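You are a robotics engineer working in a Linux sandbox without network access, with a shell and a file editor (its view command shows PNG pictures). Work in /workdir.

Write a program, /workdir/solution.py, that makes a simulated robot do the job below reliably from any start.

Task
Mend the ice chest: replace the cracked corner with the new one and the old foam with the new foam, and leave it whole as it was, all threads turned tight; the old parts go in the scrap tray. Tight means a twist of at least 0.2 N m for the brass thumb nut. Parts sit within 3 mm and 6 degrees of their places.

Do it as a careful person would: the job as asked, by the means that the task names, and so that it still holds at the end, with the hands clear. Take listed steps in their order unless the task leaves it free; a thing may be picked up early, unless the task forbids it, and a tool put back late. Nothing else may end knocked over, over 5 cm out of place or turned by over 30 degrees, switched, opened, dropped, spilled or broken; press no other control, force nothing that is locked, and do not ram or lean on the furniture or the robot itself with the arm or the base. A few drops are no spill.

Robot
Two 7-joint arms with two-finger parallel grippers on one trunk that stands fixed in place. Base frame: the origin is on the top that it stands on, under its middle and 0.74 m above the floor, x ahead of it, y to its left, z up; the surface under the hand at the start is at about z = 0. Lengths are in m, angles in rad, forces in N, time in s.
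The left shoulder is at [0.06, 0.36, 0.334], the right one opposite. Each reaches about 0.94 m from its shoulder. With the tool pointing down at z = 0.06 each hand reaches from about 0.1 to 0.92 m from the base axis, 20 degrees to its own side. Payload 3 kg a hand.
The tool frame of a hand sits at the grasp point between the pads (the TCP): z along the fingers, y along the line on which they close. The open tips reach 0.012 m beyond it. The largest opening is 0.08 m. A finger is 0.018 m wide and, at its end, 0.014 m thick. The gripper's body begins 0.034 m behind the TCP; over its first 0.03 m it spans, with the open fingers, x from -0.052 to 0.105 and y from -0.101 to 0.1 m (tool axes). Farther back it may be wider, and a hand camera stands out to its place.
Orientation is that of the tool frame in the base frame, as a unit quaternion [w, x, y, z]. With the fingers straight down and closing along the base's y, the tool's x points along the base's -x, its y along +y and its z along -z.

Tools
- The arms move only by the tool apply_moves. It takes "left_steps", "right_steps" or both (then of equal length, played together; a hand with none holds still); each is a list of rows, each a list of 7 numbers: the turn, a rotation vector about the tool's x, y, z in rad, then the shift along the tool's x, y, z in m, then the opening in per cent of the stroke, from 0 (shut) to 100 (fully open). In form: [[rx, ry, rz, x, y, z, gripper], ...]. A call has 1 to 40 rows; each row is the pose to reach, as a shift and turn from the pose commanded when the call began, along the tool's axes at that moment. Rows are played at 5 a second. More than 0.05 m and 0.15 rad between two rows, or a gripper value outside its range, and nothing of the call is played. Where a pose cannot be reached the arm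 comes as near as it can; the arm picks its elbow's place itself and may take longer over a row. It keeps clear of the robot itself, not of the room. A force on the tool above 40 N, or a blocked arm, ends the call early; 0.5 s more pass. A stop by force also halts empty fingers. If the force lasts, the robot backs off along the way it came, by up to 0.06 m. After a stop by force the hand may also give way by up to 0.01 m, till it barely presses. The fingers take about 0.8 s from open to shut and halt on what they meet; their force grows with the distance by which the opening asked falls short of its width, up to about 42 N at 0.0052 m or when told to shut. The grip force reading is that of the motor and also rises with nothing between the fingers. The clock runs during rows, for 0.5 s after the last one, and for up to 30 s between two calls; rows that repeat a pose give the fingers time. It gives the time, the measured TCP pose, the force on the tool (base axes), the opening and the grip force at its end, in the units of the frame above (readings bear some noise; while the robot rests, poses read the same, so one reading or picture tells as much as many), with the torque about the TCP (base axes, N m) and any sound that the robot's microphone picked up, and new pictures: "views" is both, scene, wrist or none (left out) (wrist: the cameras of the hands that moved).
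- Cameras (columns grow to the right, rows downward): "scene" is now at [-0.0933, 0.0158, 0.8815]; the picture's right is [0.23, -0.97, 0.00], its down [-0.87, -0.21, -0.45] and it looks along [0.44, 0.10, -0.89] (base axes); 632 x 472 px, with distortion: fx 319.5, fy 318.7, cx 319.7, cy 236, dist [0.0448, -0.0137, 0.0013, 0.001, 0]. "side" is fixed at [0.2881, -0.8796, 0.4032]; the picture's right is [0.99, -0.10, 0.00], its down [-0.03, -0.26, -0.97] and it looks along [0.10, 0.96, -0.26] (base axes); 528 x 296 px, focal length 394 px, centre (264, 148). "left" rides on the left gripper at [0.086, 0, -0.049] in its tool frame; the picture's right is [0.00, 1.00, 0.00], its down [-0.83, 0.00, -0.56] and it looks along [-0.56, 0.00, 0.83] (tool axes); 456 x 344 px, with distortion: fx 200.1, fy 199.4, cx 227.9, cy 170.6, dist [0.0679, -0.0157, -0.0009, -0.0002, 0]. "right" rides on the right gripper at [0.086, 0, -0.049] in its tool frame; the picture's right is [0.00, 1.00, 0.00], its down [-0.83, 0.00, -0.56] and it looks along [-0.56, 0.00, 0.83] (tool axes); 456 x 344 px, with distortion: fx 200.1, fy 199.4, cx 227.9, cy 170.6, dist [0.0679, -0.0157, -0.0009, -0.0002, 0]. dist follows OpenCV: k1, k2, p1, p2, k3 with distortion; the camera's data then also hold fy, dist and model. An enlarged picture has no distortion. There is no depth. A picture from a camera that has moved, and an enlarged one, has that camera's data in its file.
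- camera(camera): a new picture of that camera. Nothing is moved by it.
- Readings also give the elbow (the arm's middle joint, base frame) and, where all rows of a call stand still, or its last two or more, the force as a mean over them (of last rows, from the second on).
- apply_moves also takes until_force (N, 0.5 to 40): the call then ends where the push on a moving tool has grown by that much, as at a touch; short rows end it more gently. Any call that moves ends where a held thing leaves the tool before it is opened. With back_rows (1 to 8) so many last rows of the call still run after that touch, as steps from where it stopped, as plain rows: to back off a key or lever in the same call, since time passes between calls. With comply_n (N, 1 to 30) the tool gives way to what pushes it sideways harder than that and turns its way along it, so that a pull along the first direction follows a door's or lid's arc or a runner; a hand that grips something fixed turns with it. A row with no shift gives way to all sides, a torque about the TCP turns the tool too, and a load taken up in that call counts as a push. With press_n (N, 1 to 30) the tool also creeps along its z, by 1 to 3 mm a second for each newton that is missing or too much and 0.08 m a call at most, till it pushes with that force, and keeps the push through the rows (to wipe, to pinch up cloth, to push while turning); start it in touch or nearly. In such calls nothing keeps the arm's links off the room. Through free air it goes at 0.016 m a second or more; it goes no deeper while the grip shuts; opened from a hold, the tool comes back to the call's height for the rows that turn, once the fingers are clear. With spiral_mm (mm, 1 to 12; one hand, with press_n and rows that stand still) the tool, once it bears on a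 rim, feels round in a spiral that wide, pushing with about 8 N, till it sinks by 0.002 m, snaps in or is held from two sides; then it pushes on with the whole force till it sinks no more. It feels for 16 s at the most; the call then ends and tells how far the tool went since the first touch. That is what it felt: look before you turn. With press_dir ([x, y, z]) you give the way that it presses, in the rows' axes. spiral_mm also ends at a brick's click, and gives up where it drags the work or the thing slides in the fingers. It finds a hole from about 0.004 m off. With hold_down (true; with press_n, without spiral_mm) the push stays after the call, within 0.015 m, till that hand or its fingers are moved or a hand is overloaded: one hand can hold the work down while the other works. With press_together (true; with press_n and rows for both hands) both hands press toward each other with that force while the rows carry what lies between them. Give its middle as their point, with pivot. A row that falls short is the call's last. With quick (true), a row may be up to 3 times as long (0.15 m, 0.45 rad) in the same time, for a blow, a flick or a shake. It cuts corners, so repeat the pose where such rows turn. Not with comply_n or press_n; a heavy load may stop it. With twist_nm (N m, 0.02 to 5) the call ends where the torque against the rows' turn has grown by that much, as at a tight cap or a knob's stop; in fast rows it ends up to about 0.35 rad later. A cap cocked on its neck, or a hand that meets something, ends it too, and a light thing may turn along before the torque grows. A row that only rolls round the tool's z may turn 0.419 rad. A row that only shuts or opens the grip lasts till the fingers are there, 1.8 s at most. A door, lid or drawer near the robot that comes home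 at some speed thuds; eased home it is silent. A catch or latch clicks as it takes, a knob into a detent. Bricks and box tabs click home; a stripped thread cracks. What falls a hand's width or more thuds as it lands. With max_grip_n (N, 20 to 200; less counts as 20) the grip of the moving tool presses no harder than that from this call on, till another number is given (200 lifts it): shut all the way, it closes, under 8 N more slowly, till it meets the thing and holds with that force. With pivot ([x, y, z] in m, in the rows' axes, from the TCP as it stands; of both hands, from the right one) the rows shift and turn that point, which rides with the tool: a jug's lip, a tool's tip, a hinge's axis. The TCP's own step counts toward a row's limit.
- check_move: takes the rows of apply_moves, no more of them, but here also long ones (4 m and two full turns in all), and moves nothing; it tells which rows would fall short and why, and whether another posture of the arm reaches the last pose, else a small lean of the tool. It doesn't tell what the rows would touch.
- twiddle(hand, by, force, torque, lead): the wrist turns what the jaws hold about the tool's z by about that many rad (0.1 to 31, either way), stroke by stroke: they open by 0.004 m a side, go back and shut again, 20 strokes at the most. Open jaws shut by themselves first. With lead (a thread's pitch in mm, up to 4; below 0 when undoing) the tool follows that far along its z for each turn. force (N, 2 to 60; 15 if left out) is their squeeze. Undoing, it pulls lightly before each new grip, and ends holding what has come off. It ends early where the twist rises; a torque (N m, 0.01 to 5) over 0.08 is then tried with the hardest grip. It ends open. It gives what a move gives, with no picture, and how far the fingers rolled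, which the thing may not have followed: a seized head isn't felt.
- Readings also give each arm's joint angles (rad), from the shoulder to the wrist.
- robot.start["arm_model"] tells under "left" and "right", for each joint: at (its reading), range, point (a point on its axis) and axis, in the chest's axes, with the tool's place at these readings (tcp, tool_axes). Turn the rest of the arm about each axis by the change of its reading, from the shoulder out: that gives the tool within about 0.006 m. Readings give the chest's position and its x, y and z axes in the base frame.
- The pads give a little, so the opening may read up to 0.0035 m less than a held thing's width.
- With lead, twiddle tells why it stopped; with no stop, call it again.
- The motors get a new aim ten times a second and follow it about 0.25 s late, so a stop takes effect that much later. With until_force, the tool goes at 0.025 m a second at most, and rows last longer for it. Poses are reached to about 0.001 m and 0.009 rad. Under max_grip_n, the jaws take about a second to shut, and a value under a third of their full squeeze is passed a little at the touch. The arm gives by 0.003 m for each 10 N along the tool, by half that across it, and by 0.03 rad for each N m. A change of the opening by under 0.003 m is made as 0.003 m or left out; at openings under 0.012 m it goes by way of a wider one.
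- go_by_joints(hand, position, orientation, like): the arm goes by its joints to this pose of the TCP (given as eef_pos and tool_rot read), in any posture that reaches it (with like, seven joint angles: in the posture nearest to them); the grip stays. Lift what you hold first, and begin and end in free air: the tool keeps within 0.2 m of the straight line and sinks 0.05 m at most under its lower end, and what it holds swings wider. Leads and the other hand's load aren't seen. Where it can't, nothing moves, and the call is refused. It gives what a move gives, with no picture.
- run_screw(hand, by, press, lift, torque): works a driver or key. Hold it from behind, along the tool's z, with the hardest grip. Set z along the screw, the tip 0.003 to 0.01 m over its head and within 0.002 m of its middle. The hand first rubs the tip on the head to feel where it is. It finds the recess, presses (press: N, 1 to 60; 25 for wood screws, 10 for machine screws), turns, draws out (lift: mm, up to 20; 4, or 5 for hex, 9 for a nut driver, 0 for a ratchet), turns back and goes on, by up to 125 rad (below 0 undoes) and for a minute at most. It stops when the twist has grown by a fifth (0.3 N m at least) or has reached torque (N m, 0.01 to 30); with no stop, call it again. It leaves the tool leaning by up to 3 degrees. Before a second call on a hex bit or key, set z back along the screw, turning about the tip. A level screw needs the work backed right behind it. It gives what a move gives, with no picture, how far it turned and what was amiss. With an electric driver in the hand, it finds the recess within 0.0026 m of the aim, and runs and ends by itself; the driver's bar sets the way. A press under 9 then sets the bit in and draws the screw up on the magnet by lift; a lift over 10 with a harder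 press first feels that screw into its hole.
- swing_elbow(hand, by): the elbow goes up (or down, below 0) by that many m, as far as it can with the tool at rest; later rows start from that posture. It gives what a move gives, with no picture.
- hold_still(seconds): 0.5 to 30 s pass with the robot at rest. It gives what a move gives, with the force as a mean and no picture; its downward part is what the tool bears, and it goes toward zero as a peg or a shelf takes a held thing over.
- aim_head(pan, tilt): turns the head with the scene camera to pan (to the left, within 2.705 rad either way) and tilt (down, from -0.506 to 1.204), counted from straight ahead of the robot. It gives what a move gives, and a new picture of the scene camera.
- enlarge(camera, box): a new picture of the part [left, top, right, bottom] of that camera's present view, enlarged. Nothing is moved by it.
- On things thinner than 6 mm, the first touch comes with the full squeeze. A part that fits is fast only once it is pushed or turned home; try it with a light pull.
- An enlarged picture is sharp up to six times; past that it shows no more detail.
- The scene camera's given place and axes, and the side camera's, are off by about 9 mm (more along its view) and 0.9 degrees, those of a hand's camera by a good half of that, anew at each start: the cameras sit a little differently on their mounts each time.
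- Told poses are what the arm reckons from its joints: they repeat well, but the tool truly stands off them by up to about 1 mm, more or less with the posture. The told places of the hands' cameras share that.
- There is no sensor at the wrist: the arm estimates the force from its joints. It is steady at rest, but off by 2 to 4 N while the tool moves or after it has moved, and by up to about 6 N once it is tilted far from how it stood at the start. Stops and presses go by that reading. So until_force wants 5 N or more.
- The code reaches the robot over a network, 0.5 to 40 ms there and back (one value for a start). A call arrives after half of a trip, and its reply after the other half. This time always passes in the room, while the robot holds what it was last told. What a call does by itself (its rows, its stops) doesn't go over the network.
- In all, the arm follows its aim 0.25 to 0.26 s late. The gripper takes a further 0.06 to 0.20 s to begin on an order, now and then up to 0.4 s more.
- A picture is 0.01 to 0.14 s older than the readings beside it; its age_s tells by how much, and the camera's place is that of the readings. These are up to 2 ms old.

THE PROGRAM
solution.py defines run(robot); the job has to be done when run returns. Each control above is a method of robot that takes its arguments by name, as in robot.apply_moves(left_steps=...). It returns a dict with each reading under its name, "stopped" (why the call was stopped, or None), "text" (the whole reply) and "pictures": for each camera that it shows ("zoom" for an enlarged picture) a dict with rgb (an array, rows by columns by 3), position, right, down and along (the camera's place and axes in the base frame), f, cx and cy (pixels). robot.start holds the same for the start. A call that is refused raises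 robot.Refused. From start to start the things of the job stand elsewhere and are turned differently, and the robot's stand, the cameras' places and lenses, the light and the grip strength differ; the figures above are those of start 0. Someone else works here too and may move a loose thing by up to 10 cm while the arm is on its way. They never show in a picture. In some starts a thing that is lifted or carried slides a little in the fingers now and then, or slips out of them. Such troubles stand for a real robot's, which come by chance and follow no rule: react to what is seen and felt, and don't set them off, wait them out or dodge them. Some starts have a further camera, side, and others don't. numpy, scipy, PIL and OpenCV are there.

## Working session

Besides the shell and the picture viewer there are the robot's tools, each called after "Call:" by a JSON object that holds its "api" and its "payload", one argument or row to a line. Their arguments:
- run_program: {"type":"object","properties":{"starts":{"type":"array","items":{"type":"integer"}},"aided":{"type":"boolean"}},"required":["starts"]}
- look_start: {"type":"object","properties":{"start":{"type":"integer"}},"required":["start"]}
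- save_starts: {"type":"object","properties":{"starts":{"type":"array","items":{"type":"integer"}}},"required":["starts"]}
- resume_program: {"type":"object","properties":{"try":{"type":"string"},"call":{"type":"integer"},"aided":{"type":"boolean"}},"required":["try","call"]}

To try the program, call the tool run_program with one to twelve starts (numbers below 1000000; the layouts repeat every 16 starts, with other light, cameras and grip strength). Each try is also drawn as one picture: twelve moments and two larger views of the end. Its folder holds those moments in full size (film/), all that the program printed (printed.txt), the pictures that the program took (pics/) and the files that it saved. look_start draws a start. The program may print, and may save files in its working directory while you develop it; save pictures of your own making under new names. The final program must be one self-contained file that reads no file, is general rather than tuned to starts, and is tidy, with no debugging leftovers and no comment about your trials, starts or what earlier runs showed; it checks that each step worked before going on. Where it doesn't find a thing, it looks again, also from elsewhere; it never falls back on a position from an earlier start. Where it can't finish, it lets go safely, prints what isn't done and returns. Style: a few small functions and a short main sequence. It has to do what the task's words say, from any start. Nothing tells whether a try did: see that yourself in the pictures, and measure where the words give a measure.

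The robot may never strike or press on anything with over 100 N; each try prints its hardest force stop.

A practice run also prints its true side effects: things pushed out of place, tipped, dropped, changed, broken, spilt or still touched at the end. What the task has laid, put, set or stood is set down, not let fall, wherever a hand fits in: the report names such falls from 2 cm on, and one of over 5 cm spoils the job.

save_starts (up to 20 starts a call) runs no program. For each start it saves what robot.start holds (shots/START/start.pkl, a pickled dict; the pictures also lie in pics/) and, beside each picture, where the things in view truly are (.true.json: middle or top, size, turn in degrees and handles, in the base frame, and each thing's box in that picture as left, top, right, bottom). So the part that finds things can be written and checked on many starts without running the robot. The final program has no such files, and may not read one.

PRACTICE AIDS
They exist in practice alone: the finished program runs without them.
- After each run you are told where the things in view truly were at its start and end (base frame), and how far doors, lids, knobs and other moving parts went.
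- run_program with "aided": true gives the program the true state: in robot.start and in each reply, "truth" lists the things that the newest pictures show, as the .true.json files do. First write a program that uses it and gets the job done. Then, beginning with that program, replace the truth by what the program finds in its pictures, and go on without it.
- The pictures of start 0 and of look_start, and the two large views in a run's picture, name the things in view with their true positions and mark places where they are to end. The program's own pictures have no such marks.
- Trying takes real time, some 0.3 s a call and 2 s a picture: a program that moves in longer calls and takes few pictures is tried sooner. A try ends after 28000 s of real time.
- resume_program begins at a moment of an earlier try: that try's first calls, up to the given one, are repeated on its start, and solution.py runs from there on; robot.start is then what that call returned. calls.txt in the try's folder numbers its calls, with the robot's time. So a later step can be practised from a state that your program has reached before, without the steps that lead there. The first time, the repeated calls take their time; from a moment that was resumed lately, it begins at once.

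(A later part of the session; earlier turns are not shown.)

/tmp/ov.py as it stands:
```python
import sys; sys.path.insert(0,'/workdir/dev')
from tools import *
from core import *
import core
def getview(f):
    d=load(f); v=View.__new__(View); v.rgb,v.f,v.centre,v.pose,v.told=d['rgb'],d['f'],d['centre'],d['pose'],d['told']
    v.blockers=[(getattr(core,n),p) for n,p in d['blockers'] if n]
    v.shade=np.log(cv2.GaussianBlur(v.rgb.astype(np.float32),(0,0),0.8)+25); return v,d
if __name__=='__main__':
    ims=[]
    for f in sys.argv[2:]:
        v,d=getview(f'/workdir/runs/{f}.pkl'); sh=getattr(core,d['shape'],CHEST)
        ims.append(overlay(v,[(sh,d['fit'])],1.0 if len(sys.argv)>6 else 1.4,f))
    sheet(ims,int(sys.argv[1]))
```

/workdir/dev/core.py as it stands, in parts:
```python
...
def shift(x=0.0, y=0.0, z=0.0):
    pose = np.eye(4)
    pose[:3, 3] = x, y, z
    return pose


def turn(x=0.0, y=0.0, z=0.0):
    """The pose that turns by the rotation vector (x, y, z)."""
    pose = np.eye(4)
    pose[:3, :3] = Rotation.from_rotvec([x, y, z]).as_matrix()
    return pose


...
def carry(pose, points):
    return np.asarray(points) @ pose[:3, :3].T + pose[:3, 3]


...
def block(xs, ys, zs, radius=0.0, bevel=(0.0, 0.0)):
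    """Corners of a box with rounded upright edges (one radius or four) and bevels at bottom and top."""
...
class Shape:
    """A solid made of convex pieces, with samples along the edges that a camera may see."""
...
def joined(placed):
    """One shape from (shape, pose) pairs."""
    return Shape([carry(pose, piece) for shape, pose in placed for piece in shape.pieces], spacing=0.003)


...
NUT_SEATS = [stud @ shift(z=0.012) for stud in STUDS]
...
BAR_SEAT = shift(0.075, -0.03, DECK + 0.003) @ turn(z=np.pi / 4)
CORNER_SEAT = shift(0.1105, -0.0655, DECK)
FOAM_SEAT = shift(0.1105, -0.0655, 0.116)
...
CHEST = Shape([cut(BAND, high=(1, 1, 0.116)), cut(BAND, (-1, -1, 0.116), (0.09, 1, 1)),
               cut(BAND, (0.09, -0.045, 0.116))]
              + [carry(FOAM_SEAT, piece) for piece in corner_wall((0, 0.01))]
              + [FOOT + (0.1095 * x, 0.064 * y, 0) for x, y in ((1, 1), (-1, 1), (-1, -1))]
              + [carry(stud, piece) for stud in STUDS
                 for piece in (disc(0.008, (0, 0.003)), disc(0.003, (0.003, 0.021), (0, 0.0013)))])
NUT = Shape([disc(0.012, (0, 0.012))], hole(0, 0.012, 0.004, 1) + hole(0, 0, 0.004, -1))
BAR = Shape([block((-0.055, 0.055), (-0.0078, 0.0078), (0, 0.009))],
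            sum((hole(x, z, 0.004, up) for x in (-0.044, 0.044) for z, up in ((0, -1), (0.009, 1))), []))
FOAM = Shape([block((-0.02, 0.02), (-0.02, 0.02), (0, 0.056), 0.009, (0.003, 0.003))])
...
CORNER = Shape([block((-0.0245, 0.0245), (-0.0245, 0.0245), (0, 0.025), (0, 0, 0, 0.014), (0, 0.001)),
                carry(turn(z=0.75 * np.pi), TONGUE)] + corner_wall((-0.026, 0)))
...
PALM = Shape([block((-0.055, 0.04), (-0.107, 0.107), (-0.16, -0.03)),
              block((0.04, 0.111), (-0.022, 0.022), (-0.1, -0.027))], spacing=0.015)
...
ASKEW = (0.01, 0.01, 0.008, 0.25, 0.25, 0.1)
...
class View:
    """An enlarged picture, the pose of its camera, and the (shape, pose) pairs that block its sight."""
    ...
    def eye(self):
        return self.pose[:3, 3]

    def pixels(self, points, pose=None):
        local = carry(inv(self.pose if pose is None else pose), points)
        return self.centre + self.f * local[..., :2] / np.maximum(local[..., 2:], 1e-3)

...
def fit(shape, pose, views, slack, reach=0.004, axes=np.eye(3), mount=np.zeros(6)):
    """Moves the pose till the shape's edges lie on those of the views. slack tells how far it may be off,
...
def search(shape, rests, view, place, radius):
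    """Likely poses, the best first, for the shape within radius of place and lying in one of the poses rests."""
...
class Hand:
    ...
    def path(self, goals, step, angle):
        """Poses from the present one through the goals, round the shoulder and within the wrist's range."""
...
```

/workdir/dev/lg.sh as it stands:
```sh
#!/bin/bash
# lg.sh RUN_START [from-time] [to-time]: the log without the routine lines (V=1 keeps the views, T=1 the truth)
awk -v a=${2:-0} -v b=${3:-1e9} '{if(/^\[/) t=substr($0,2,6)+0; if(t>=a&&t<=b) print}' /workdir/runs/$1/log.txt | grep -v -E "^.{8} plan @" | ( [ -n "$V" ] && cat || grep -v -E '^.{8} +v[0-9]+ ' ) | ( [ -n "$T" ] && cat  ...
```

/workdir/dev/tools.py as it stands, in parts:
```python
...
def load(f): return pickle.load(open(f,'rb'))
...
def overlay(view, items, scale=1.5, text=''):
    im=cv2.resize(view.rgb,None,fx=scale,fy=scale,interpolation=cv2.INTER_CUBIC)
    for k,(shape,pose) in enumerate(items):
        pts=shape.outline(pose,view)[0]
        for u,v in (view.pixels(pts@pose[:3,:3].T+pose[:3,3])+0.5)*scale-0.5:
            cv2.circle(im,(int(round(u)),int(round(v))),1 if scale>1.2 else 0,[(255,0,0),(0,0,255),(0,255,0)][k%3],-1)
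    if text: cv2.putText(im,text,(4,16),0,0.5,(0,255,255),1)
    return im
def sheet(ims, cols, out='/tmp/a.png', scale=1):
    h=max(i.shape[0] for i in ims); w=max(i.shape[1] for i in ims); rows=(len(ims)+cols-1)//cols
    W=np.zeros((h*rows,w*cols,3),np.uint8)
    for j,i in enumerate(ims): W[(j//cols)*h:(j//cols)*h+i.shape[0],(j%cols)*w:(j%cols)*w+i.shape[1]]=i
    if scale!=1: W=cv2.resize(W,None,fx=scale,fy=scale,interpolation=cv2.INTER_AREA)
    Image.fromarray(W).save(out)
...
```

```bash
cd /workdir; grep -E "RD|TURN|twiddle" runs/012_start162/log.txt | cut -c1-200; python - <<'EOF'
import sys; sys.path.insert(0,'/workdir/dev')
from tools import *
ims=[np.array(Image.open(f'/workdir/runs/012_start162/x_{k}_{t}.png')) for k in (0,1) for t in ('33','27','20','shut20','shut')]
sheet(ims,5,scale=0.55)
EOF
```

```text
[ 512.6] RD open 0.0559 0.1 [0.1, 0.3, 0.2] [0.01, -0.11, -0.09] (377.4,-0.3,165.0) y59.3 l0.3
[ 514.8] RD 0.036 0.0362 0.9 [0.2, 0.4, 0.4] [0.01, -0.1, -0.09] (377.4,-0.3,165.0) y59.3 l0.3
[ 516.7] RD 0.033 0.0326 1.8 [0.1, 0.3, 0.6] [0.0, -0.1, -0.09] (377.4,-0.3,165.1) y59.3 l0.3
[ 518.8] RD 0.03 0.0305 3.4 [0.1, 0.3, 0.6] [0.0, -0.1, -0.09] (377.4,-0.3,165.2) y59.3 l0.3
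[ 520.7] RD 0.027 0.0276 4.1 [0.1, 0.4, 0.4] [0.0, -0.11, -0.09] (377.4,-0.2,165.2) y59.3 l0.3
[ 522.8] RD 0.024 0.0252 6.6 [0.2, 0.1, 0.8] [0.03, -0.13, -0.1] (377.4,0.0,165.6) y59.3 l0.3
[ 524.7] RD 0.02 0.0221 11.2 [0.0, 0.3, -0.3] [0.0, -0.11, -0.1] (377.4,0.0,165.6) y59.3 l0.3
[ 527.0] RD shut20 0.0199 17.9 [0.0, 0.3, -0.4] [0.0, -0.13, -0.1] (377.4,0.0,165.5) y59.3 l0.3
[ 528.0] RD shut20 0.0199 18.0 [0.0, 0.3, -0.3] [0.0, -0.09, -0.1] (377.4,0.0,165.5) y59.3 l0.3
[ 529.9] RD shut 0.0175 38.2 [0.0, 0.3, -0.2] [0.01, -0.09, -0.1] (377.5,0.0,165.5) y59.3 l0.3
[ 530.9] RD shut 0.0175 36.9 [0.0, 0.3, -0.1] [0.01, -0.13, -0.08] (377.5,0.0,165.5) y59.3 l0.3
[ 559.3] RD open 0.0562 0.1 [0.5, -1.2, 0.9] [0.26, -0.01, -0.07] (213.3,-98.2,48.6) y110.9 l0.5
[ 561.3] RD 0.036 0.036 2.1 [0.6, -1.2, 1.5] [0.25, 0.01, -0.05] (213.3,-98.3,48.7) y110.9 l0.5
[ 563.2] RD 0.033 0.0324 1.8 [0.4, -1.1, 2.5] [0.27, 0.02, -0.06] (213.2,-98.3,48.8) y110.9 l0.4
[ 565.3] RD 0.03 0.0302 2.7 [0.6, -1.2, 2.3] [0.25, 0.01, -0.05] (213.2,-98.3,48.8) y110.9 l0.3
[ 567.2] RD 0.027 0.0274 4.5 [0.6, -1.3, 2.0] [0.26, 0.0, -0.05] (213.1,-98.3,48.9) y110.9 l0.3
[ 569.3] RD 0.024 0.025 7.0 [0.6, -1.4, 1.7] [0.29, 0.01, -0.07] (213.1,-98.4,48.9) y110.9 l0.4
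[ 571.2] RD 0.02 0.0221 11.8 [1.1, -1.4, 2.8] [0.31, 0.1, -0.08] (213.0,-98.4,49.1) y110.9 l0.4
[ 573.5] RD shut20 0.0199 18.2 [1.2, -1.1, 0.8] [0.3, 0.12, -0.08] (212.9,-98.4,49.4) y110.9 l0.4
[ 574.6] RD shut20 0.0199 18.4 [1.1, -1.1, 0.9] [0.29, 0.11, -0.07] (212.9,-98.4,49.4) y110.9 l0.4
[ 576.9] RD shut 0.0178 36.9 [-0.2, -1.4, 9.2] [0.08, 0.03, -0.07] (212.8,-98.3,49.8) y110.8 l0.3
[ 577.9] RD shut 0.0175 36.9 [0.4, -0.7, 6.5] [0.13, 0.0, -0.08] (212.8,-98.3,49.8) y110.8 l0.3
[ 725.7]    #259 twiddle 31 None 17.977 7 [0.3208, 0.0366, 0.181] [0.15, -0.04, -0.1] 0.0379 [] {}
[ 801.4]    #270 twiddle 31 None 17.977 7 [0.3214, 0.036, 0.1793] [0.11, -0.04, -0.11] 0.0377 [] {}
[ 828.4]    #281 twiddle 31 the twist at the wrist rose to the torque asked for 1.501 3 [0.3211, 0.0359, 0.179] [0.3, -0.01, -0.04] 0.0374 [] {}
[ 914.9]    #306 twiddle 31 None 18.151 7 [0.4048, 0.0568, 0.1814] [-0.07, 0.04, -0.17] 0.0379 [] {}
[ 991.4]    #317 twiddle 31 None 18.151 7 [0.4048, 0.0566, 0.1781] [0.22, 0.11, -0.1] 0.0374 [] {}
[1018.9]    #328 twiddle 31 the twist at the wrist rose to the torque asked for 1.78 3 [0.4052, 0.0565, 0.177] [0.13, 0.16, -0.13] 0.0377 [] {}
[1028.4] RD open 0.0377 0.0 [-0.2, -0.1, -0.2] [0.18, -0.04, 0.04] (319.4,35.0,179.6) y99.4 l0.3
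[1030.5] RD shut 0.024 38.9 [1.5, 0.7, -0.1] [0.18, -0.33, -0.12] (319.5,34.9,179.5) y99.3 l0.3
[1031.6] TURN -0.03 -0.024 [0.18, -0.26, -0.18] [-0.7, 0.3, -1.1] [('ice c', -31.0), ('brass', -48.0), ('brass', 132.0)] []
[1032.8] TURN -0.06 -0.061 [0.13, -0.12, -0.18] [1.6, 1.2, -0.7] [('ice c', -31.0), ('brass', -48.0), ('brass', 132.0)] []
[1033.9] TURN -0.09 -0.094 [0.1, -0.28, -0.06] [0.0, 1.2, -0.2] [('ice c', -31.0), ('brass', -48.0), ('brass', 132.0)] []
[1035.0] TURN -0.12 -0.121 [0.14, -0.1, -0.18] [0.6, -2.7, 0.2] [('ice c', -31.0), ('brass', -47.0), ('brass', 132.0)] []
[1036.1] TURN -0.15 -0.145 [0.14, 0.23, -0.05] [-1.0, -5.1, 5.4] [('ice c', -31.0), ('brass', -47.0), ('brass', 132.0)] []
[1037.2] TURN -0.2 -0.207 [0.14, 0.01, -0.16] [0.9, -0.5, 1.3] [('ice c', -31.0), ('brass', -47.0), ('brass', 132.0)] []
[1038.4] TURN -0.3 -0.298 [0.15, 0.28, -0.09] [0.3, 1.0, 4.0] [('ice c', -31.0), ('brass', -47.0), ('brass', 132.0)] []
[1039.5] TURN -0.4 -0.393 [0.26, 0.05, -0.19] [4.4, 1.2, 2.8] [('ice c', -31.0), ('brass', -46.0), ('brass', 132.0)] []
[1040.6] TURN -0.6 -0.607 [-0.03, 0.13, -0.21] [4.8, 2.2, 0.2] [('ice c', -31.0), ('brass', -33.0), ('brass', 132.0)] []
[1050.4] RD open 0.0355 0.1 [1.1, 0.4, 0.5] [0.01, 0.08, -0.03] (403.6,56.4,177.9) y94.8 l0.5
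[1052.3] RD shut 0.024 39.1 [1.2, -1.4, 1.3] [-0.06, 0.24, -0.05] (403.9,56.0,177.8) y94.6 l0.5
[1053.4] TURN 0.03 0.024 [0.0, 0.07, -0.12] [2.1, 1.3, 0.7] [('ice c', -31.0), ('brass', -34.0), ('brass', 132.0)] []
[1054.5] TURN 0.06 0.061 [0.18, -0.1, -0.09] [1.8, -0.2, 0.6] [('ice c', -31.0), ('brass', -34.0), ('brass', 132.0)] []
[1055.7] TURN 0.09 0.089 [0.18, 0.22, -0.09] [1.5, -0.9, 0.8] [('ice c', -31.0), ('brass', -34.0), ('brass', 132.0)] []
[1057.5] TURN 0.12 0.123 [0.11, 0.36, -0.02] [2.5, -0.3, -0.8] [('ice c', -31.0), ('brass', -34.0), ('brass', 131.0)] []
[1058.7] TURN 0.18 0.168 [-0.04, -0.08, 0.07] [2.7, 2.1, -1.5] [('ice c', -31.0), ('brass', -34.0), ('brass', 131.0)] []
[1059.8] TURN 0.24 0.242 [-0.01, -0.07, 0.17] [2.5, 1.1, 0.1] [('ice c', -31.0), ('brass', -34.0), ('brass', 131.0)] []
[1060.9] TURN 0.3 0.306 [0.11, -0.36, 0.17] [1.8, -2.3, -0.3] [('ice c', -31.0), ('brass', -34.0), ('brass', 131.0)] []
[1062.0] TURN 0.4 0.402 [0.05, -0.21, -0.01] [4.1, -0.4, 0.1] [('ice c', -32.0), ('brass', -34.0), ('brass', 131.0)] []
[1063.1] TURN 0.5 0.497 [0.09, -0.04, 0.01] [4.8, -0.7, 0.0] [('ice c', -32.0), ('brass', -34.0), ('brass', 131.0)] []
[1064.2] TURN 0.4 0.416 [0.15, 0.25, -0.22] [2.6, -1.6, 0.8] [('ice c', -32.0), ('brass', -34.0), ('brass', 131.0)] []
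```

View /tmp/a.png

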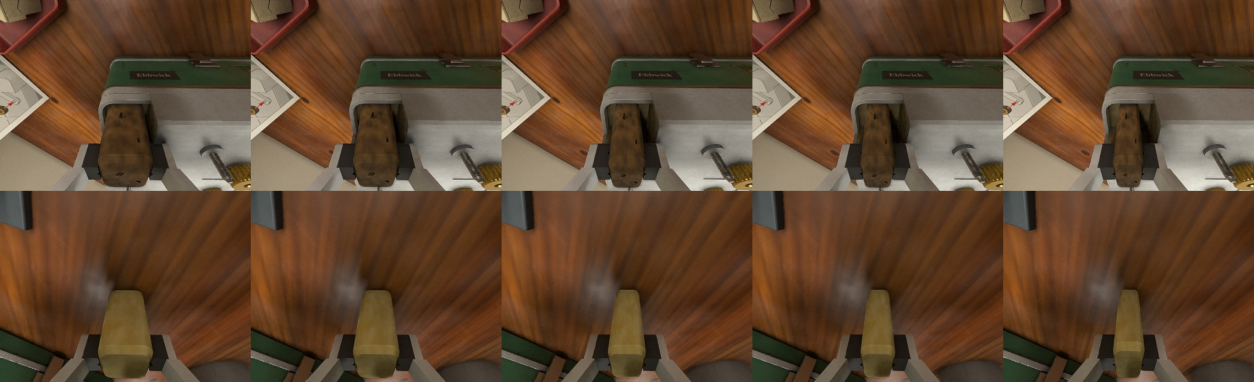

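```bash
cd /workdir; python - <<'EOF'
import sys; sys.path.insert(0,'/tmp')
from ov import *
import scipy; print(scipy.__version__)
ims=[]
for L in (0,3,6):
    st=load(f'/workdir/shots/{L}/start.pkl'); p=st['pictures']['scene']
    for side in ('right',):
        w,x,y,z=st[side+'_tool_rot']; T=shift(*st[side+'_eef_pos'])@turn(*Rotation.from_quat([x,y,z,w]).as_rotvec())
        v=View(p); c=v.pixels(carry(T,[[0,0,-0.06]]))[0].astype(int)
        im=overlay(v,[(PALM,T)],3); a=np.clip(c-(90,70),0,None)*3; ims.append(im[a[1]:a[1]+420,a[0]:a[0]+540])
v,d=getview('/workdir/runs/011_start167/v001.pkl')
shape=joined([(CHEST,np.eye(4)),(NUT,NUT_SEATS[0]),(NUT,NUT_SEATS[1]),(BAR,BAR_SEAT),(CORNER,CORNER_SEAT),(FOAM,FOAM_SEAT)])
p=fit(shape,d['fit'],[v],ASKEW,0.012)
B=Shape([block((-0.137,0.137),(-0.092,0.092),(0,0.106),0.014),block((-0.149,0.149),(-0.04,0.04),(0.055,0.085)),block((-0.016,0.016),(-0.099,0),(0.015,0.05))])
ims.append(overlay(v,[(B,p)],1.7)[370:790,420:960])
for r in ('011_start162','011_start168'):
    v,d=getview(f'/workdir/runs/{r}/v001.pkl'); p=fit(shape,d['fit'],[v],ASKEW,0.012); c=(v.pixels(carry(p,[[0,0,0.07]]))[0]*1.4).astype(int)
    ims.append(overlay(v,[(B,p)],1.4)[max(c[1]-210,0):c[1]+210,max(c[0]-270,0):c[0]+270])
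sheet(ims,3)
EOF
```

```text
1.16.1
```

View /tmp/a.png

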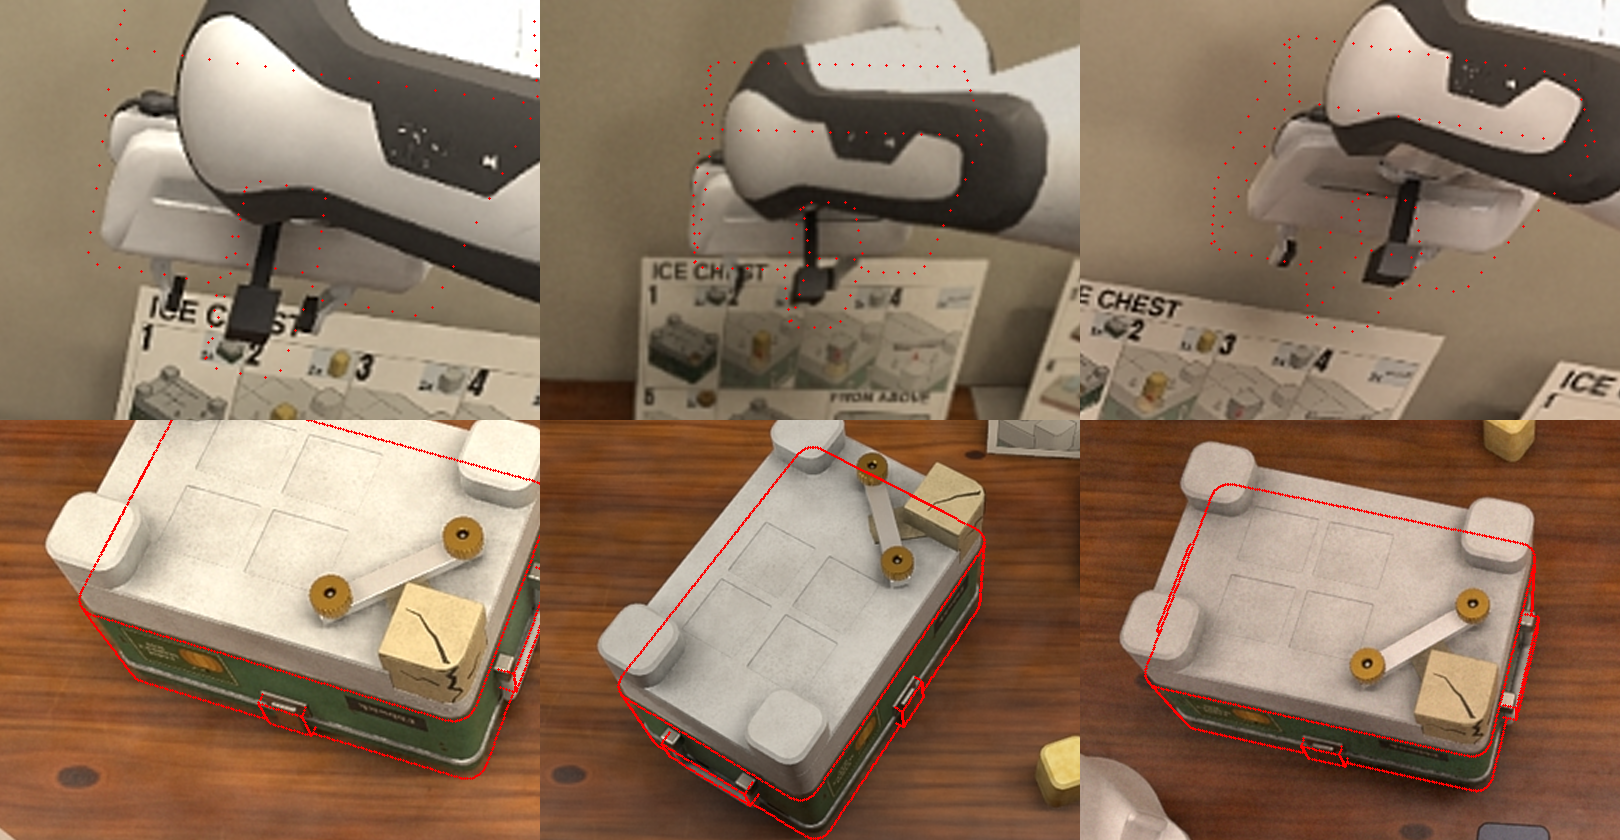

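```bash
cd /workdir; python - <<'EOF'
import re,collections,numpy as np,sys
best=collections.defaultdict(dict)
for s in (162,168,173):
    for l in open(f'/workdir/runs/011_start{s}/log.txt'):
        m=re.search(r'v(\d+) (\w+) cr (\S+) sh (\S+) len (\S+) tint (\S+)',l)
        if m: best[m[2]][(s,m[1])]=tuple(map(float,m.groups()[2:]))
for k,d in best.items():
    a=np.array(list(d.values())); a=a[np.argsort(a[:,0])]
    print(k,' '.join(f'{c:.2f}/{l:.2f}' for c,_,l,t in a if 0.3<c<0.86), '| n',len(a),'minlen',a[a[:,0]>0.7][:,2].min(),'mintint',a[a[:,0]>0.7][:,3].min())
sys.path.insert(0,'/workdir/dev')
from core import *
for com in ((0,0,0.009),(0.002,-0.002,0.004)):
  h=ConvexHull(CORNER.corners); seen=[]
  for eq,s in zip(h.equations,h.simplices):
    n=eq[:3]; p=np.array(com)-(n@com+eq[3])*n
    A=np.vstack([h.points[s].T,np.ones(3)]); w=np.linalg.lstsq(A,[*p,1],rcond=None)[0]
    if (w>-1e-6).all(): print(com,np.round(n,3),round(-(n@com+eq[3]),4))
EOF
grep -E "GONE|!!!!" runs/011_start173/log.txt | head; V=1 dev/lg.sh 011_start173 540 575 | head -24
```

```text
WHOLE 0.75/1.63 0.78/0.77 0.79/1.75 0.81/0.61 0.81/1.79 0.81/1.07 0.81/1.06 0.83/1.06 0.83/0.62 0.84/1.44 0.84/1.10 0.84/0.64 0.85/1.02 0.85/1.28 0.85/0.96 0.85/1.30 | n 46 minlen 0.491 mintint 0.28
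TRAY 0.57/0.48 0.62/0.57 0.63/1.37 0.67/1.45 0.69/0.59 0.74/1.10 0.75/1.09 0.75/0.95 0.76/1.63 | n 9 minlen 0.951 mintint 0.14
STAND 0.44/0.51 0.55/0.64 0.68/0.79 0.74/0.87 0.80/0.93 | n 5 minlen 0.867 mintint 0.74
FOAM 0.40/0.11 | n 30 minlen 0.179 mintint 0.33
CORNER 0.32/0.12 0.36/0.13 0.38/0.16 0.45/0.16 0.49/0.20 0.63/0.16 0.67/0.25 0.80/0.29 0.84/0.33 | n 43 minlen 0.205 mintint 0.17
NUT 0.74/0.15 0.83/0.13 0.83/0.12 0.83/0.13 0.83/0.13 0.84/0.13 0.84/0.13 0.85/0.14 0.85/0.14 0.85/0.14 0.85/0.13 | n 72 minlen 0.124 mintint 0.09
BAR 0.84/0.26 | n 18 minlen 0.234 mintint 0.15
(0, 0, 0.009) [-0.905 -0.426 -0.   ] 0.0326
(0, 0, 0.009) [-0.275  0.275 -0.921] 0.0322
(0, 0, 0.009) [ 0. -0. -1.] 0.035
(0, 0, 0.009) [1. 0. 0.] 0.0245
(0, 0, 0.009) [ 0.426  0.905 -0.   ] 0.0326
(0, 0, 0.009) [ 0. -1.  0.] 0.0245
(0, 0, 0.009) [ 0.707 -0.707  0.   ] 0.0287
(0, 0, 0.009) [0. 0. 1.] 0.016
(0.002, -0.002, 0.004) [-0.896 -0.422 -0.138] 0.0338
(0.002, -0.002, 0.004) [ 0.422  0.896 -0.138] 0.0338
(0.002, -0.002, 0.004) [-0.905 -0.426 -0.   ] 0.0336
(0.002, -0.002, 0.004) [-0.275  0.275 -0.921] 0.0287
(0.002, -0.002, 0.004) [ 0. -0. -1.] 0.03
(0.002, -0.002, 0.004) [1. 0. 0.] 0.0225
(0.002, -0.002, 0.004) [ 0.426  0.905 -0.   ] 0.0336
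(0.002, -0.002, 0.004) [ 0. -1.  0.] 0.0225
(0.002, -0.002, 0.004) [ 0.707 -0.707  0.   ] 0.0258
(0.002, -0.002, 0.004) [0. 0. 1.] 0.021
[   1.1] find !!!! ice chest None
[ 515.2] find !!!! cracked corner [ 0.4451 -0.1683  0.0295]
[ 557.1] grip_seen -> width 0.0334 GONE 
[ 557.1] find !!!! new foam [0.3688 0.0045 0.2121]
[ 585.9] find !!!! new corner [ 0.2488 -0.2414  0.0249]
[ 655.5] find !!!! new corner [ 0.23   -0.08    0.0255]
[ 540.3] v30 FOAM cr 0.93 sh 0.93 len 0.227 tint 0.55 (441.7,-266.0,4.0) y-136.6 l0.0
[ 540.3] v30 FOAM cr 0.95 sh 0.95 len 0.232 tint 0.55 (441.9,-265.8,3.5) y-136.5 l0.2
[ 540.3] put -> True (441.7,-266.0,4.0) y-136.6 l0.0 
[ 540.3] move ==== new foam from (129.9,-126.4,3.1) y128.8 l1.4
[ 540.3] plan -> right src (129.1,-124.1,54.6) y128.9 l14.0 roll 0.2 dst (369.5,7.0,167.5) y132.1 l15.0 seat (110.5,-65.5,116.0) y180.0 l0.0 
[ 546.8] v31 FOAM cr 0.74 sh 0.74 len 0.180 tint 0.62 (134.5,-126.3,3.1) y129.4 l1.4
[ 546.8] v31 FOAM cr 0.98 sh 0.98 len 0.241 tint 0.63 (134.6,-125.6,0.2) y128.8 l0.2
[ 551.2] #131 apply_moves STOP row 1: the held thing left the tool [0.1327, -0.1229, 0.0523] [-1.3, -1.3, 2.5]
[ 551.2] take -> True width 0.0308 at (132.7,-122.9,52.3) y128.6 l15.1 
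[ 551.2] low_way -> 20 poses, top 0.225 
[ 557.1] v32 FOAM cr 0.15 sh 0.54 len 0.115 tint 0.03 (371.9,1.9,159.4) y132.2 l12.3
[ 557.1] v32 FOAM cr 0.17 sh 0.64 len 0.139 tint 0.03 (364.6,10.8,160.8) y132.5 l4.2
[ 557.1] v32 FOAM cr 0.36 sh 0.53 len 0.121 tint 0.08 (381.7,-9.4,162.6) y131.9 l15.9
[ 557.1] v32 FOAM cr 0.40 sh 0.52 len 0.113 tint 0.09 (381.9,-8.9,154.0) y132.2 l25.8
[ 557.1] grip_seen -> width 0.0334 GONE 
[ 557.1] find !!!! new foam [0.3688 0.0045 0.2121]
[ 557.1] v33 WHOLE cr 0.92 sh 0.92 len 1.268 tint 0.44 (346.5,131.1,0.0) y-48.2 l0.0
[ 557.1] v34 FOAM cr 0.18 sh 0.38 len 0.076 tint 0.06 (371.9,4.0,116.0) y-44.9 l0.0
[ 557.1] v34 FOAM cr 0.22 sh 0.45 len 0.088 tint 0.06 (374.0,2.9,110.9) y-47.8 l8.6
[ 557.1] v35 FOAM cr 0.04 sh 0.45 len 0.052 tint 0.02 (454.1,-109.5,172.0) y-128.6 l90.0
[ 557.1] v36 FOAM cr 0.98 sh 0.98 len 0.243 tint 0.41 (159.1,-96.6,0.0) y39.3 l0.0
[ 557.1] spot -> True new foam right (159.1,-96.6,0.0) y129.3 l0.0 
[ 557.1] put -> None (159.1,-96.6,0.0) y129.3 l0.0 
[ 557.1] plan -> right src (159.1,-96.6,49.2) y129.3 l0.0 roll 0.3 dst (371.3,5.0,165.2) y131.8 l0.0 seat (110.5,-65.5,116.0) y180.0 l0.0 
```

```bash
cd /workdir; T=1 dev/lg.sh 011_start173 546 700 | grep -v -E "nut|clamp|leaflet|ice chest|scrap|cracked|old foam|block|check" | cut -c1-150 | head -60
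```

```text
[ 551.2] truth new foam 0.135 -0.126 0.028 129.0 0
[ 551.2] #131 apply_moves STOP row 1: the held thing left the tool [0.1327, -0.1229, 0.0523] [-1.3, -1.3, 2.5]
[ 551.2] take -> True width 0.0308 at (132.7,-122.9,52.3) y128.6 l15.1 
[ 551.2] low_way -> 20 poses, top 0.225 
[ 555.9] truth new foam 0.161 -0.097 0.028 129.0 0
[ 557.1] grip_seen -> width 0.0334 GONE 
[ 557.1] find !!!! new foam [0.3688 0.0045 0.2121]
[ 557.1] spot -> True new foam right (159.1,-96.6,0.0) y129.3 l0.0 
[ 557.1] put -> None (159.1,-96.6,0.0) y129.3 l0.0 
[ 557.1] plan -> right src (159.1,-96.6,49.2) y129.3 l0.0 roll 0.3 dst (371.3,5.0,165.2) y131.8 l0.0 seat (110.5,-65.5,116.0) y180.0 l0.0 
[ 567.6] #145 apply_moves STOP row 1: the held thing left the tool [0.1608, -0.0973, 0.0486] [-0.2, 1.0, 2.2]
[ 567.6] take -> True width 0.0315 at (160.8,-97.3,48.6) y129.1 l0.3 
[ 567.6] low_way -> 18 poses, top 0.220 
[ 572.3] truth new foam 0.371 0.002 0.19 132.0 0
[ 573.1] truth new foam 0.371 0.002 0.188 132.0 0
[ 573.1] grip_seen -> width 0.0315 slid [ 0.5 -0.2 -0.4] turn [-0.3 -0. -0. ] 
[ 574.4] truth new foam 0.372 0.002 0.188 132.0 0
[ 576.5] truth new foam 0.371 0.002 0.156 132.0 0
[ 577.4] truth new foam 0.371 0.005 0.156 132.0 0
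[ 578.8] truth new foam 0.371 0.005 0.144 132.0 0
[ 578.8] lower -> True off [-0.0607 -0.1842 0.7101] 
[ 579.9] truth new foam 0.372 0.005 0.144 132.0 0
[ 581.2] put -> True (371.2,4.8,116.0) y132.7 l0.0 | chest: (109.7,-65.9,116.0) y-179.3 l0.0 
[ 581.2] move ==== new corner from (237.3,-227.7,33.1) y175.0 l23.1
[ 581.2] plan -> right none 
[ 581.2] plan -> right src (247.2,-234.3,51.9) y177.2 l35.5 roll 1.7 dst (243.9,-70.5,47.8) y90.0 l15.0 seat (243.9,-66.1,26.0) y90.0 l0.0 
[ 585.9] find !!!! new corner [ 0.2488 -0.2414 0.0249]
[ 585.9] spot -> True new corner right (244.4,-228.7,24.2) y175.7 l21.6 
[ 585.9] take -> False width 0.0627 at (261.5,-243.7,116.9) y177.0 l35.6 
[ 585.9] plan -> right none 
[ 585.9] plan -> right none 
[ 612.2] plan -> left src (249.0,-234.0,41.8) y175.7 l21.6 roll -1.2 dst (216.1,-93.9,45.0) y-90.0 l0.0 seat (216.1,-93.9,26.0) y-90.0 l0.0 
[ 628.5] calibrate -> left True [ 4.193 0.6457 -8.5072] [0.5184 0.3476 0.0043] chest (346.0,131.6,0.0) y-47.9 l0.0 
[ 644.5] truth new corner 0.255 -0.24 0.016 178.0 22
[ 644.5] take -> True width 0.0486 at (248.3,-232.2,41.6) y176.1 l21.9 
[ 644.5] low_way -> 21 poses, top 0.111 
[ 649.1] truth new corner 0.233 -0.089 0.089 -95.0 1
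[ 650.4] truth new corner 0.23 -0.081 0.05 -90.0 0
[ 650.4] grip_seen -> width 0.0486 slid [ 0.6 0.8 -0.1] turn [0.3 0. 0.2] 
[ 651.5] truth new corner 0.23 -0.081 0.05 -90.0 1
[ 653.4] truth new corner 0.229 -0.081 0.025 -90.0 0
[ 653.4] lower -> True off [-0.1167 -0.3509 0.4595] 
[ 654.3] truth new corner 0.231 -0.078 0.02 -91.0 15
[ 655.5] truth new corner 0.233 -0.075 0.016 -90.0 22
[ 655.5] find !!!! new corner [ 0.23 -0.08 0.0255]
[ 655.5] spot -> True new corner left (218.9,-86.0,24.2) y-92.4 l21.6 
[ 655.5] put -> False (218.9,-86.0,24.2) y-92.4 l21.6 
[ 680.3] plan -> right src (224.7,-84.8,45.6) y85.6 l15.1 roll -0.3 dst (374.4,2.4,173.8) y132.1 l15.0 seat (110.5,-65.5,152.0) y0.0 l0.0 
[ 688.2] truth new corner 0.232 -0.075 0.016 -90.0 22
[ 688.2] take -> True width 0.049 at (224.7,-86.5,45.5) y85.3 l15.1 
[ 688.2] low_way -> 15 poses, top 0.238 
[ 692.6] truth new corner 0.372 0.021 0.203 -48.0 1
[ 692.6] grip_seen -> width 0.049 slid [ 0.6 -0.1 -0.2] turn [-0.5 0.6 -0. ] 
[ 694.0] truth new corner 0.373 0.02 0.203 -48.0 0
[ 695.9] truth new corner 0.372 0.02 0.174 -48.0 0
[ 696.8] truth new corner 0.372 0.024 0.175 -48.0 1
[ 698.6] truth new corner 0.373 0.024 0.152 -48.0 0
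[ 698.6] lower -> True off [0.0996 0.5997 0.716 ] 
```

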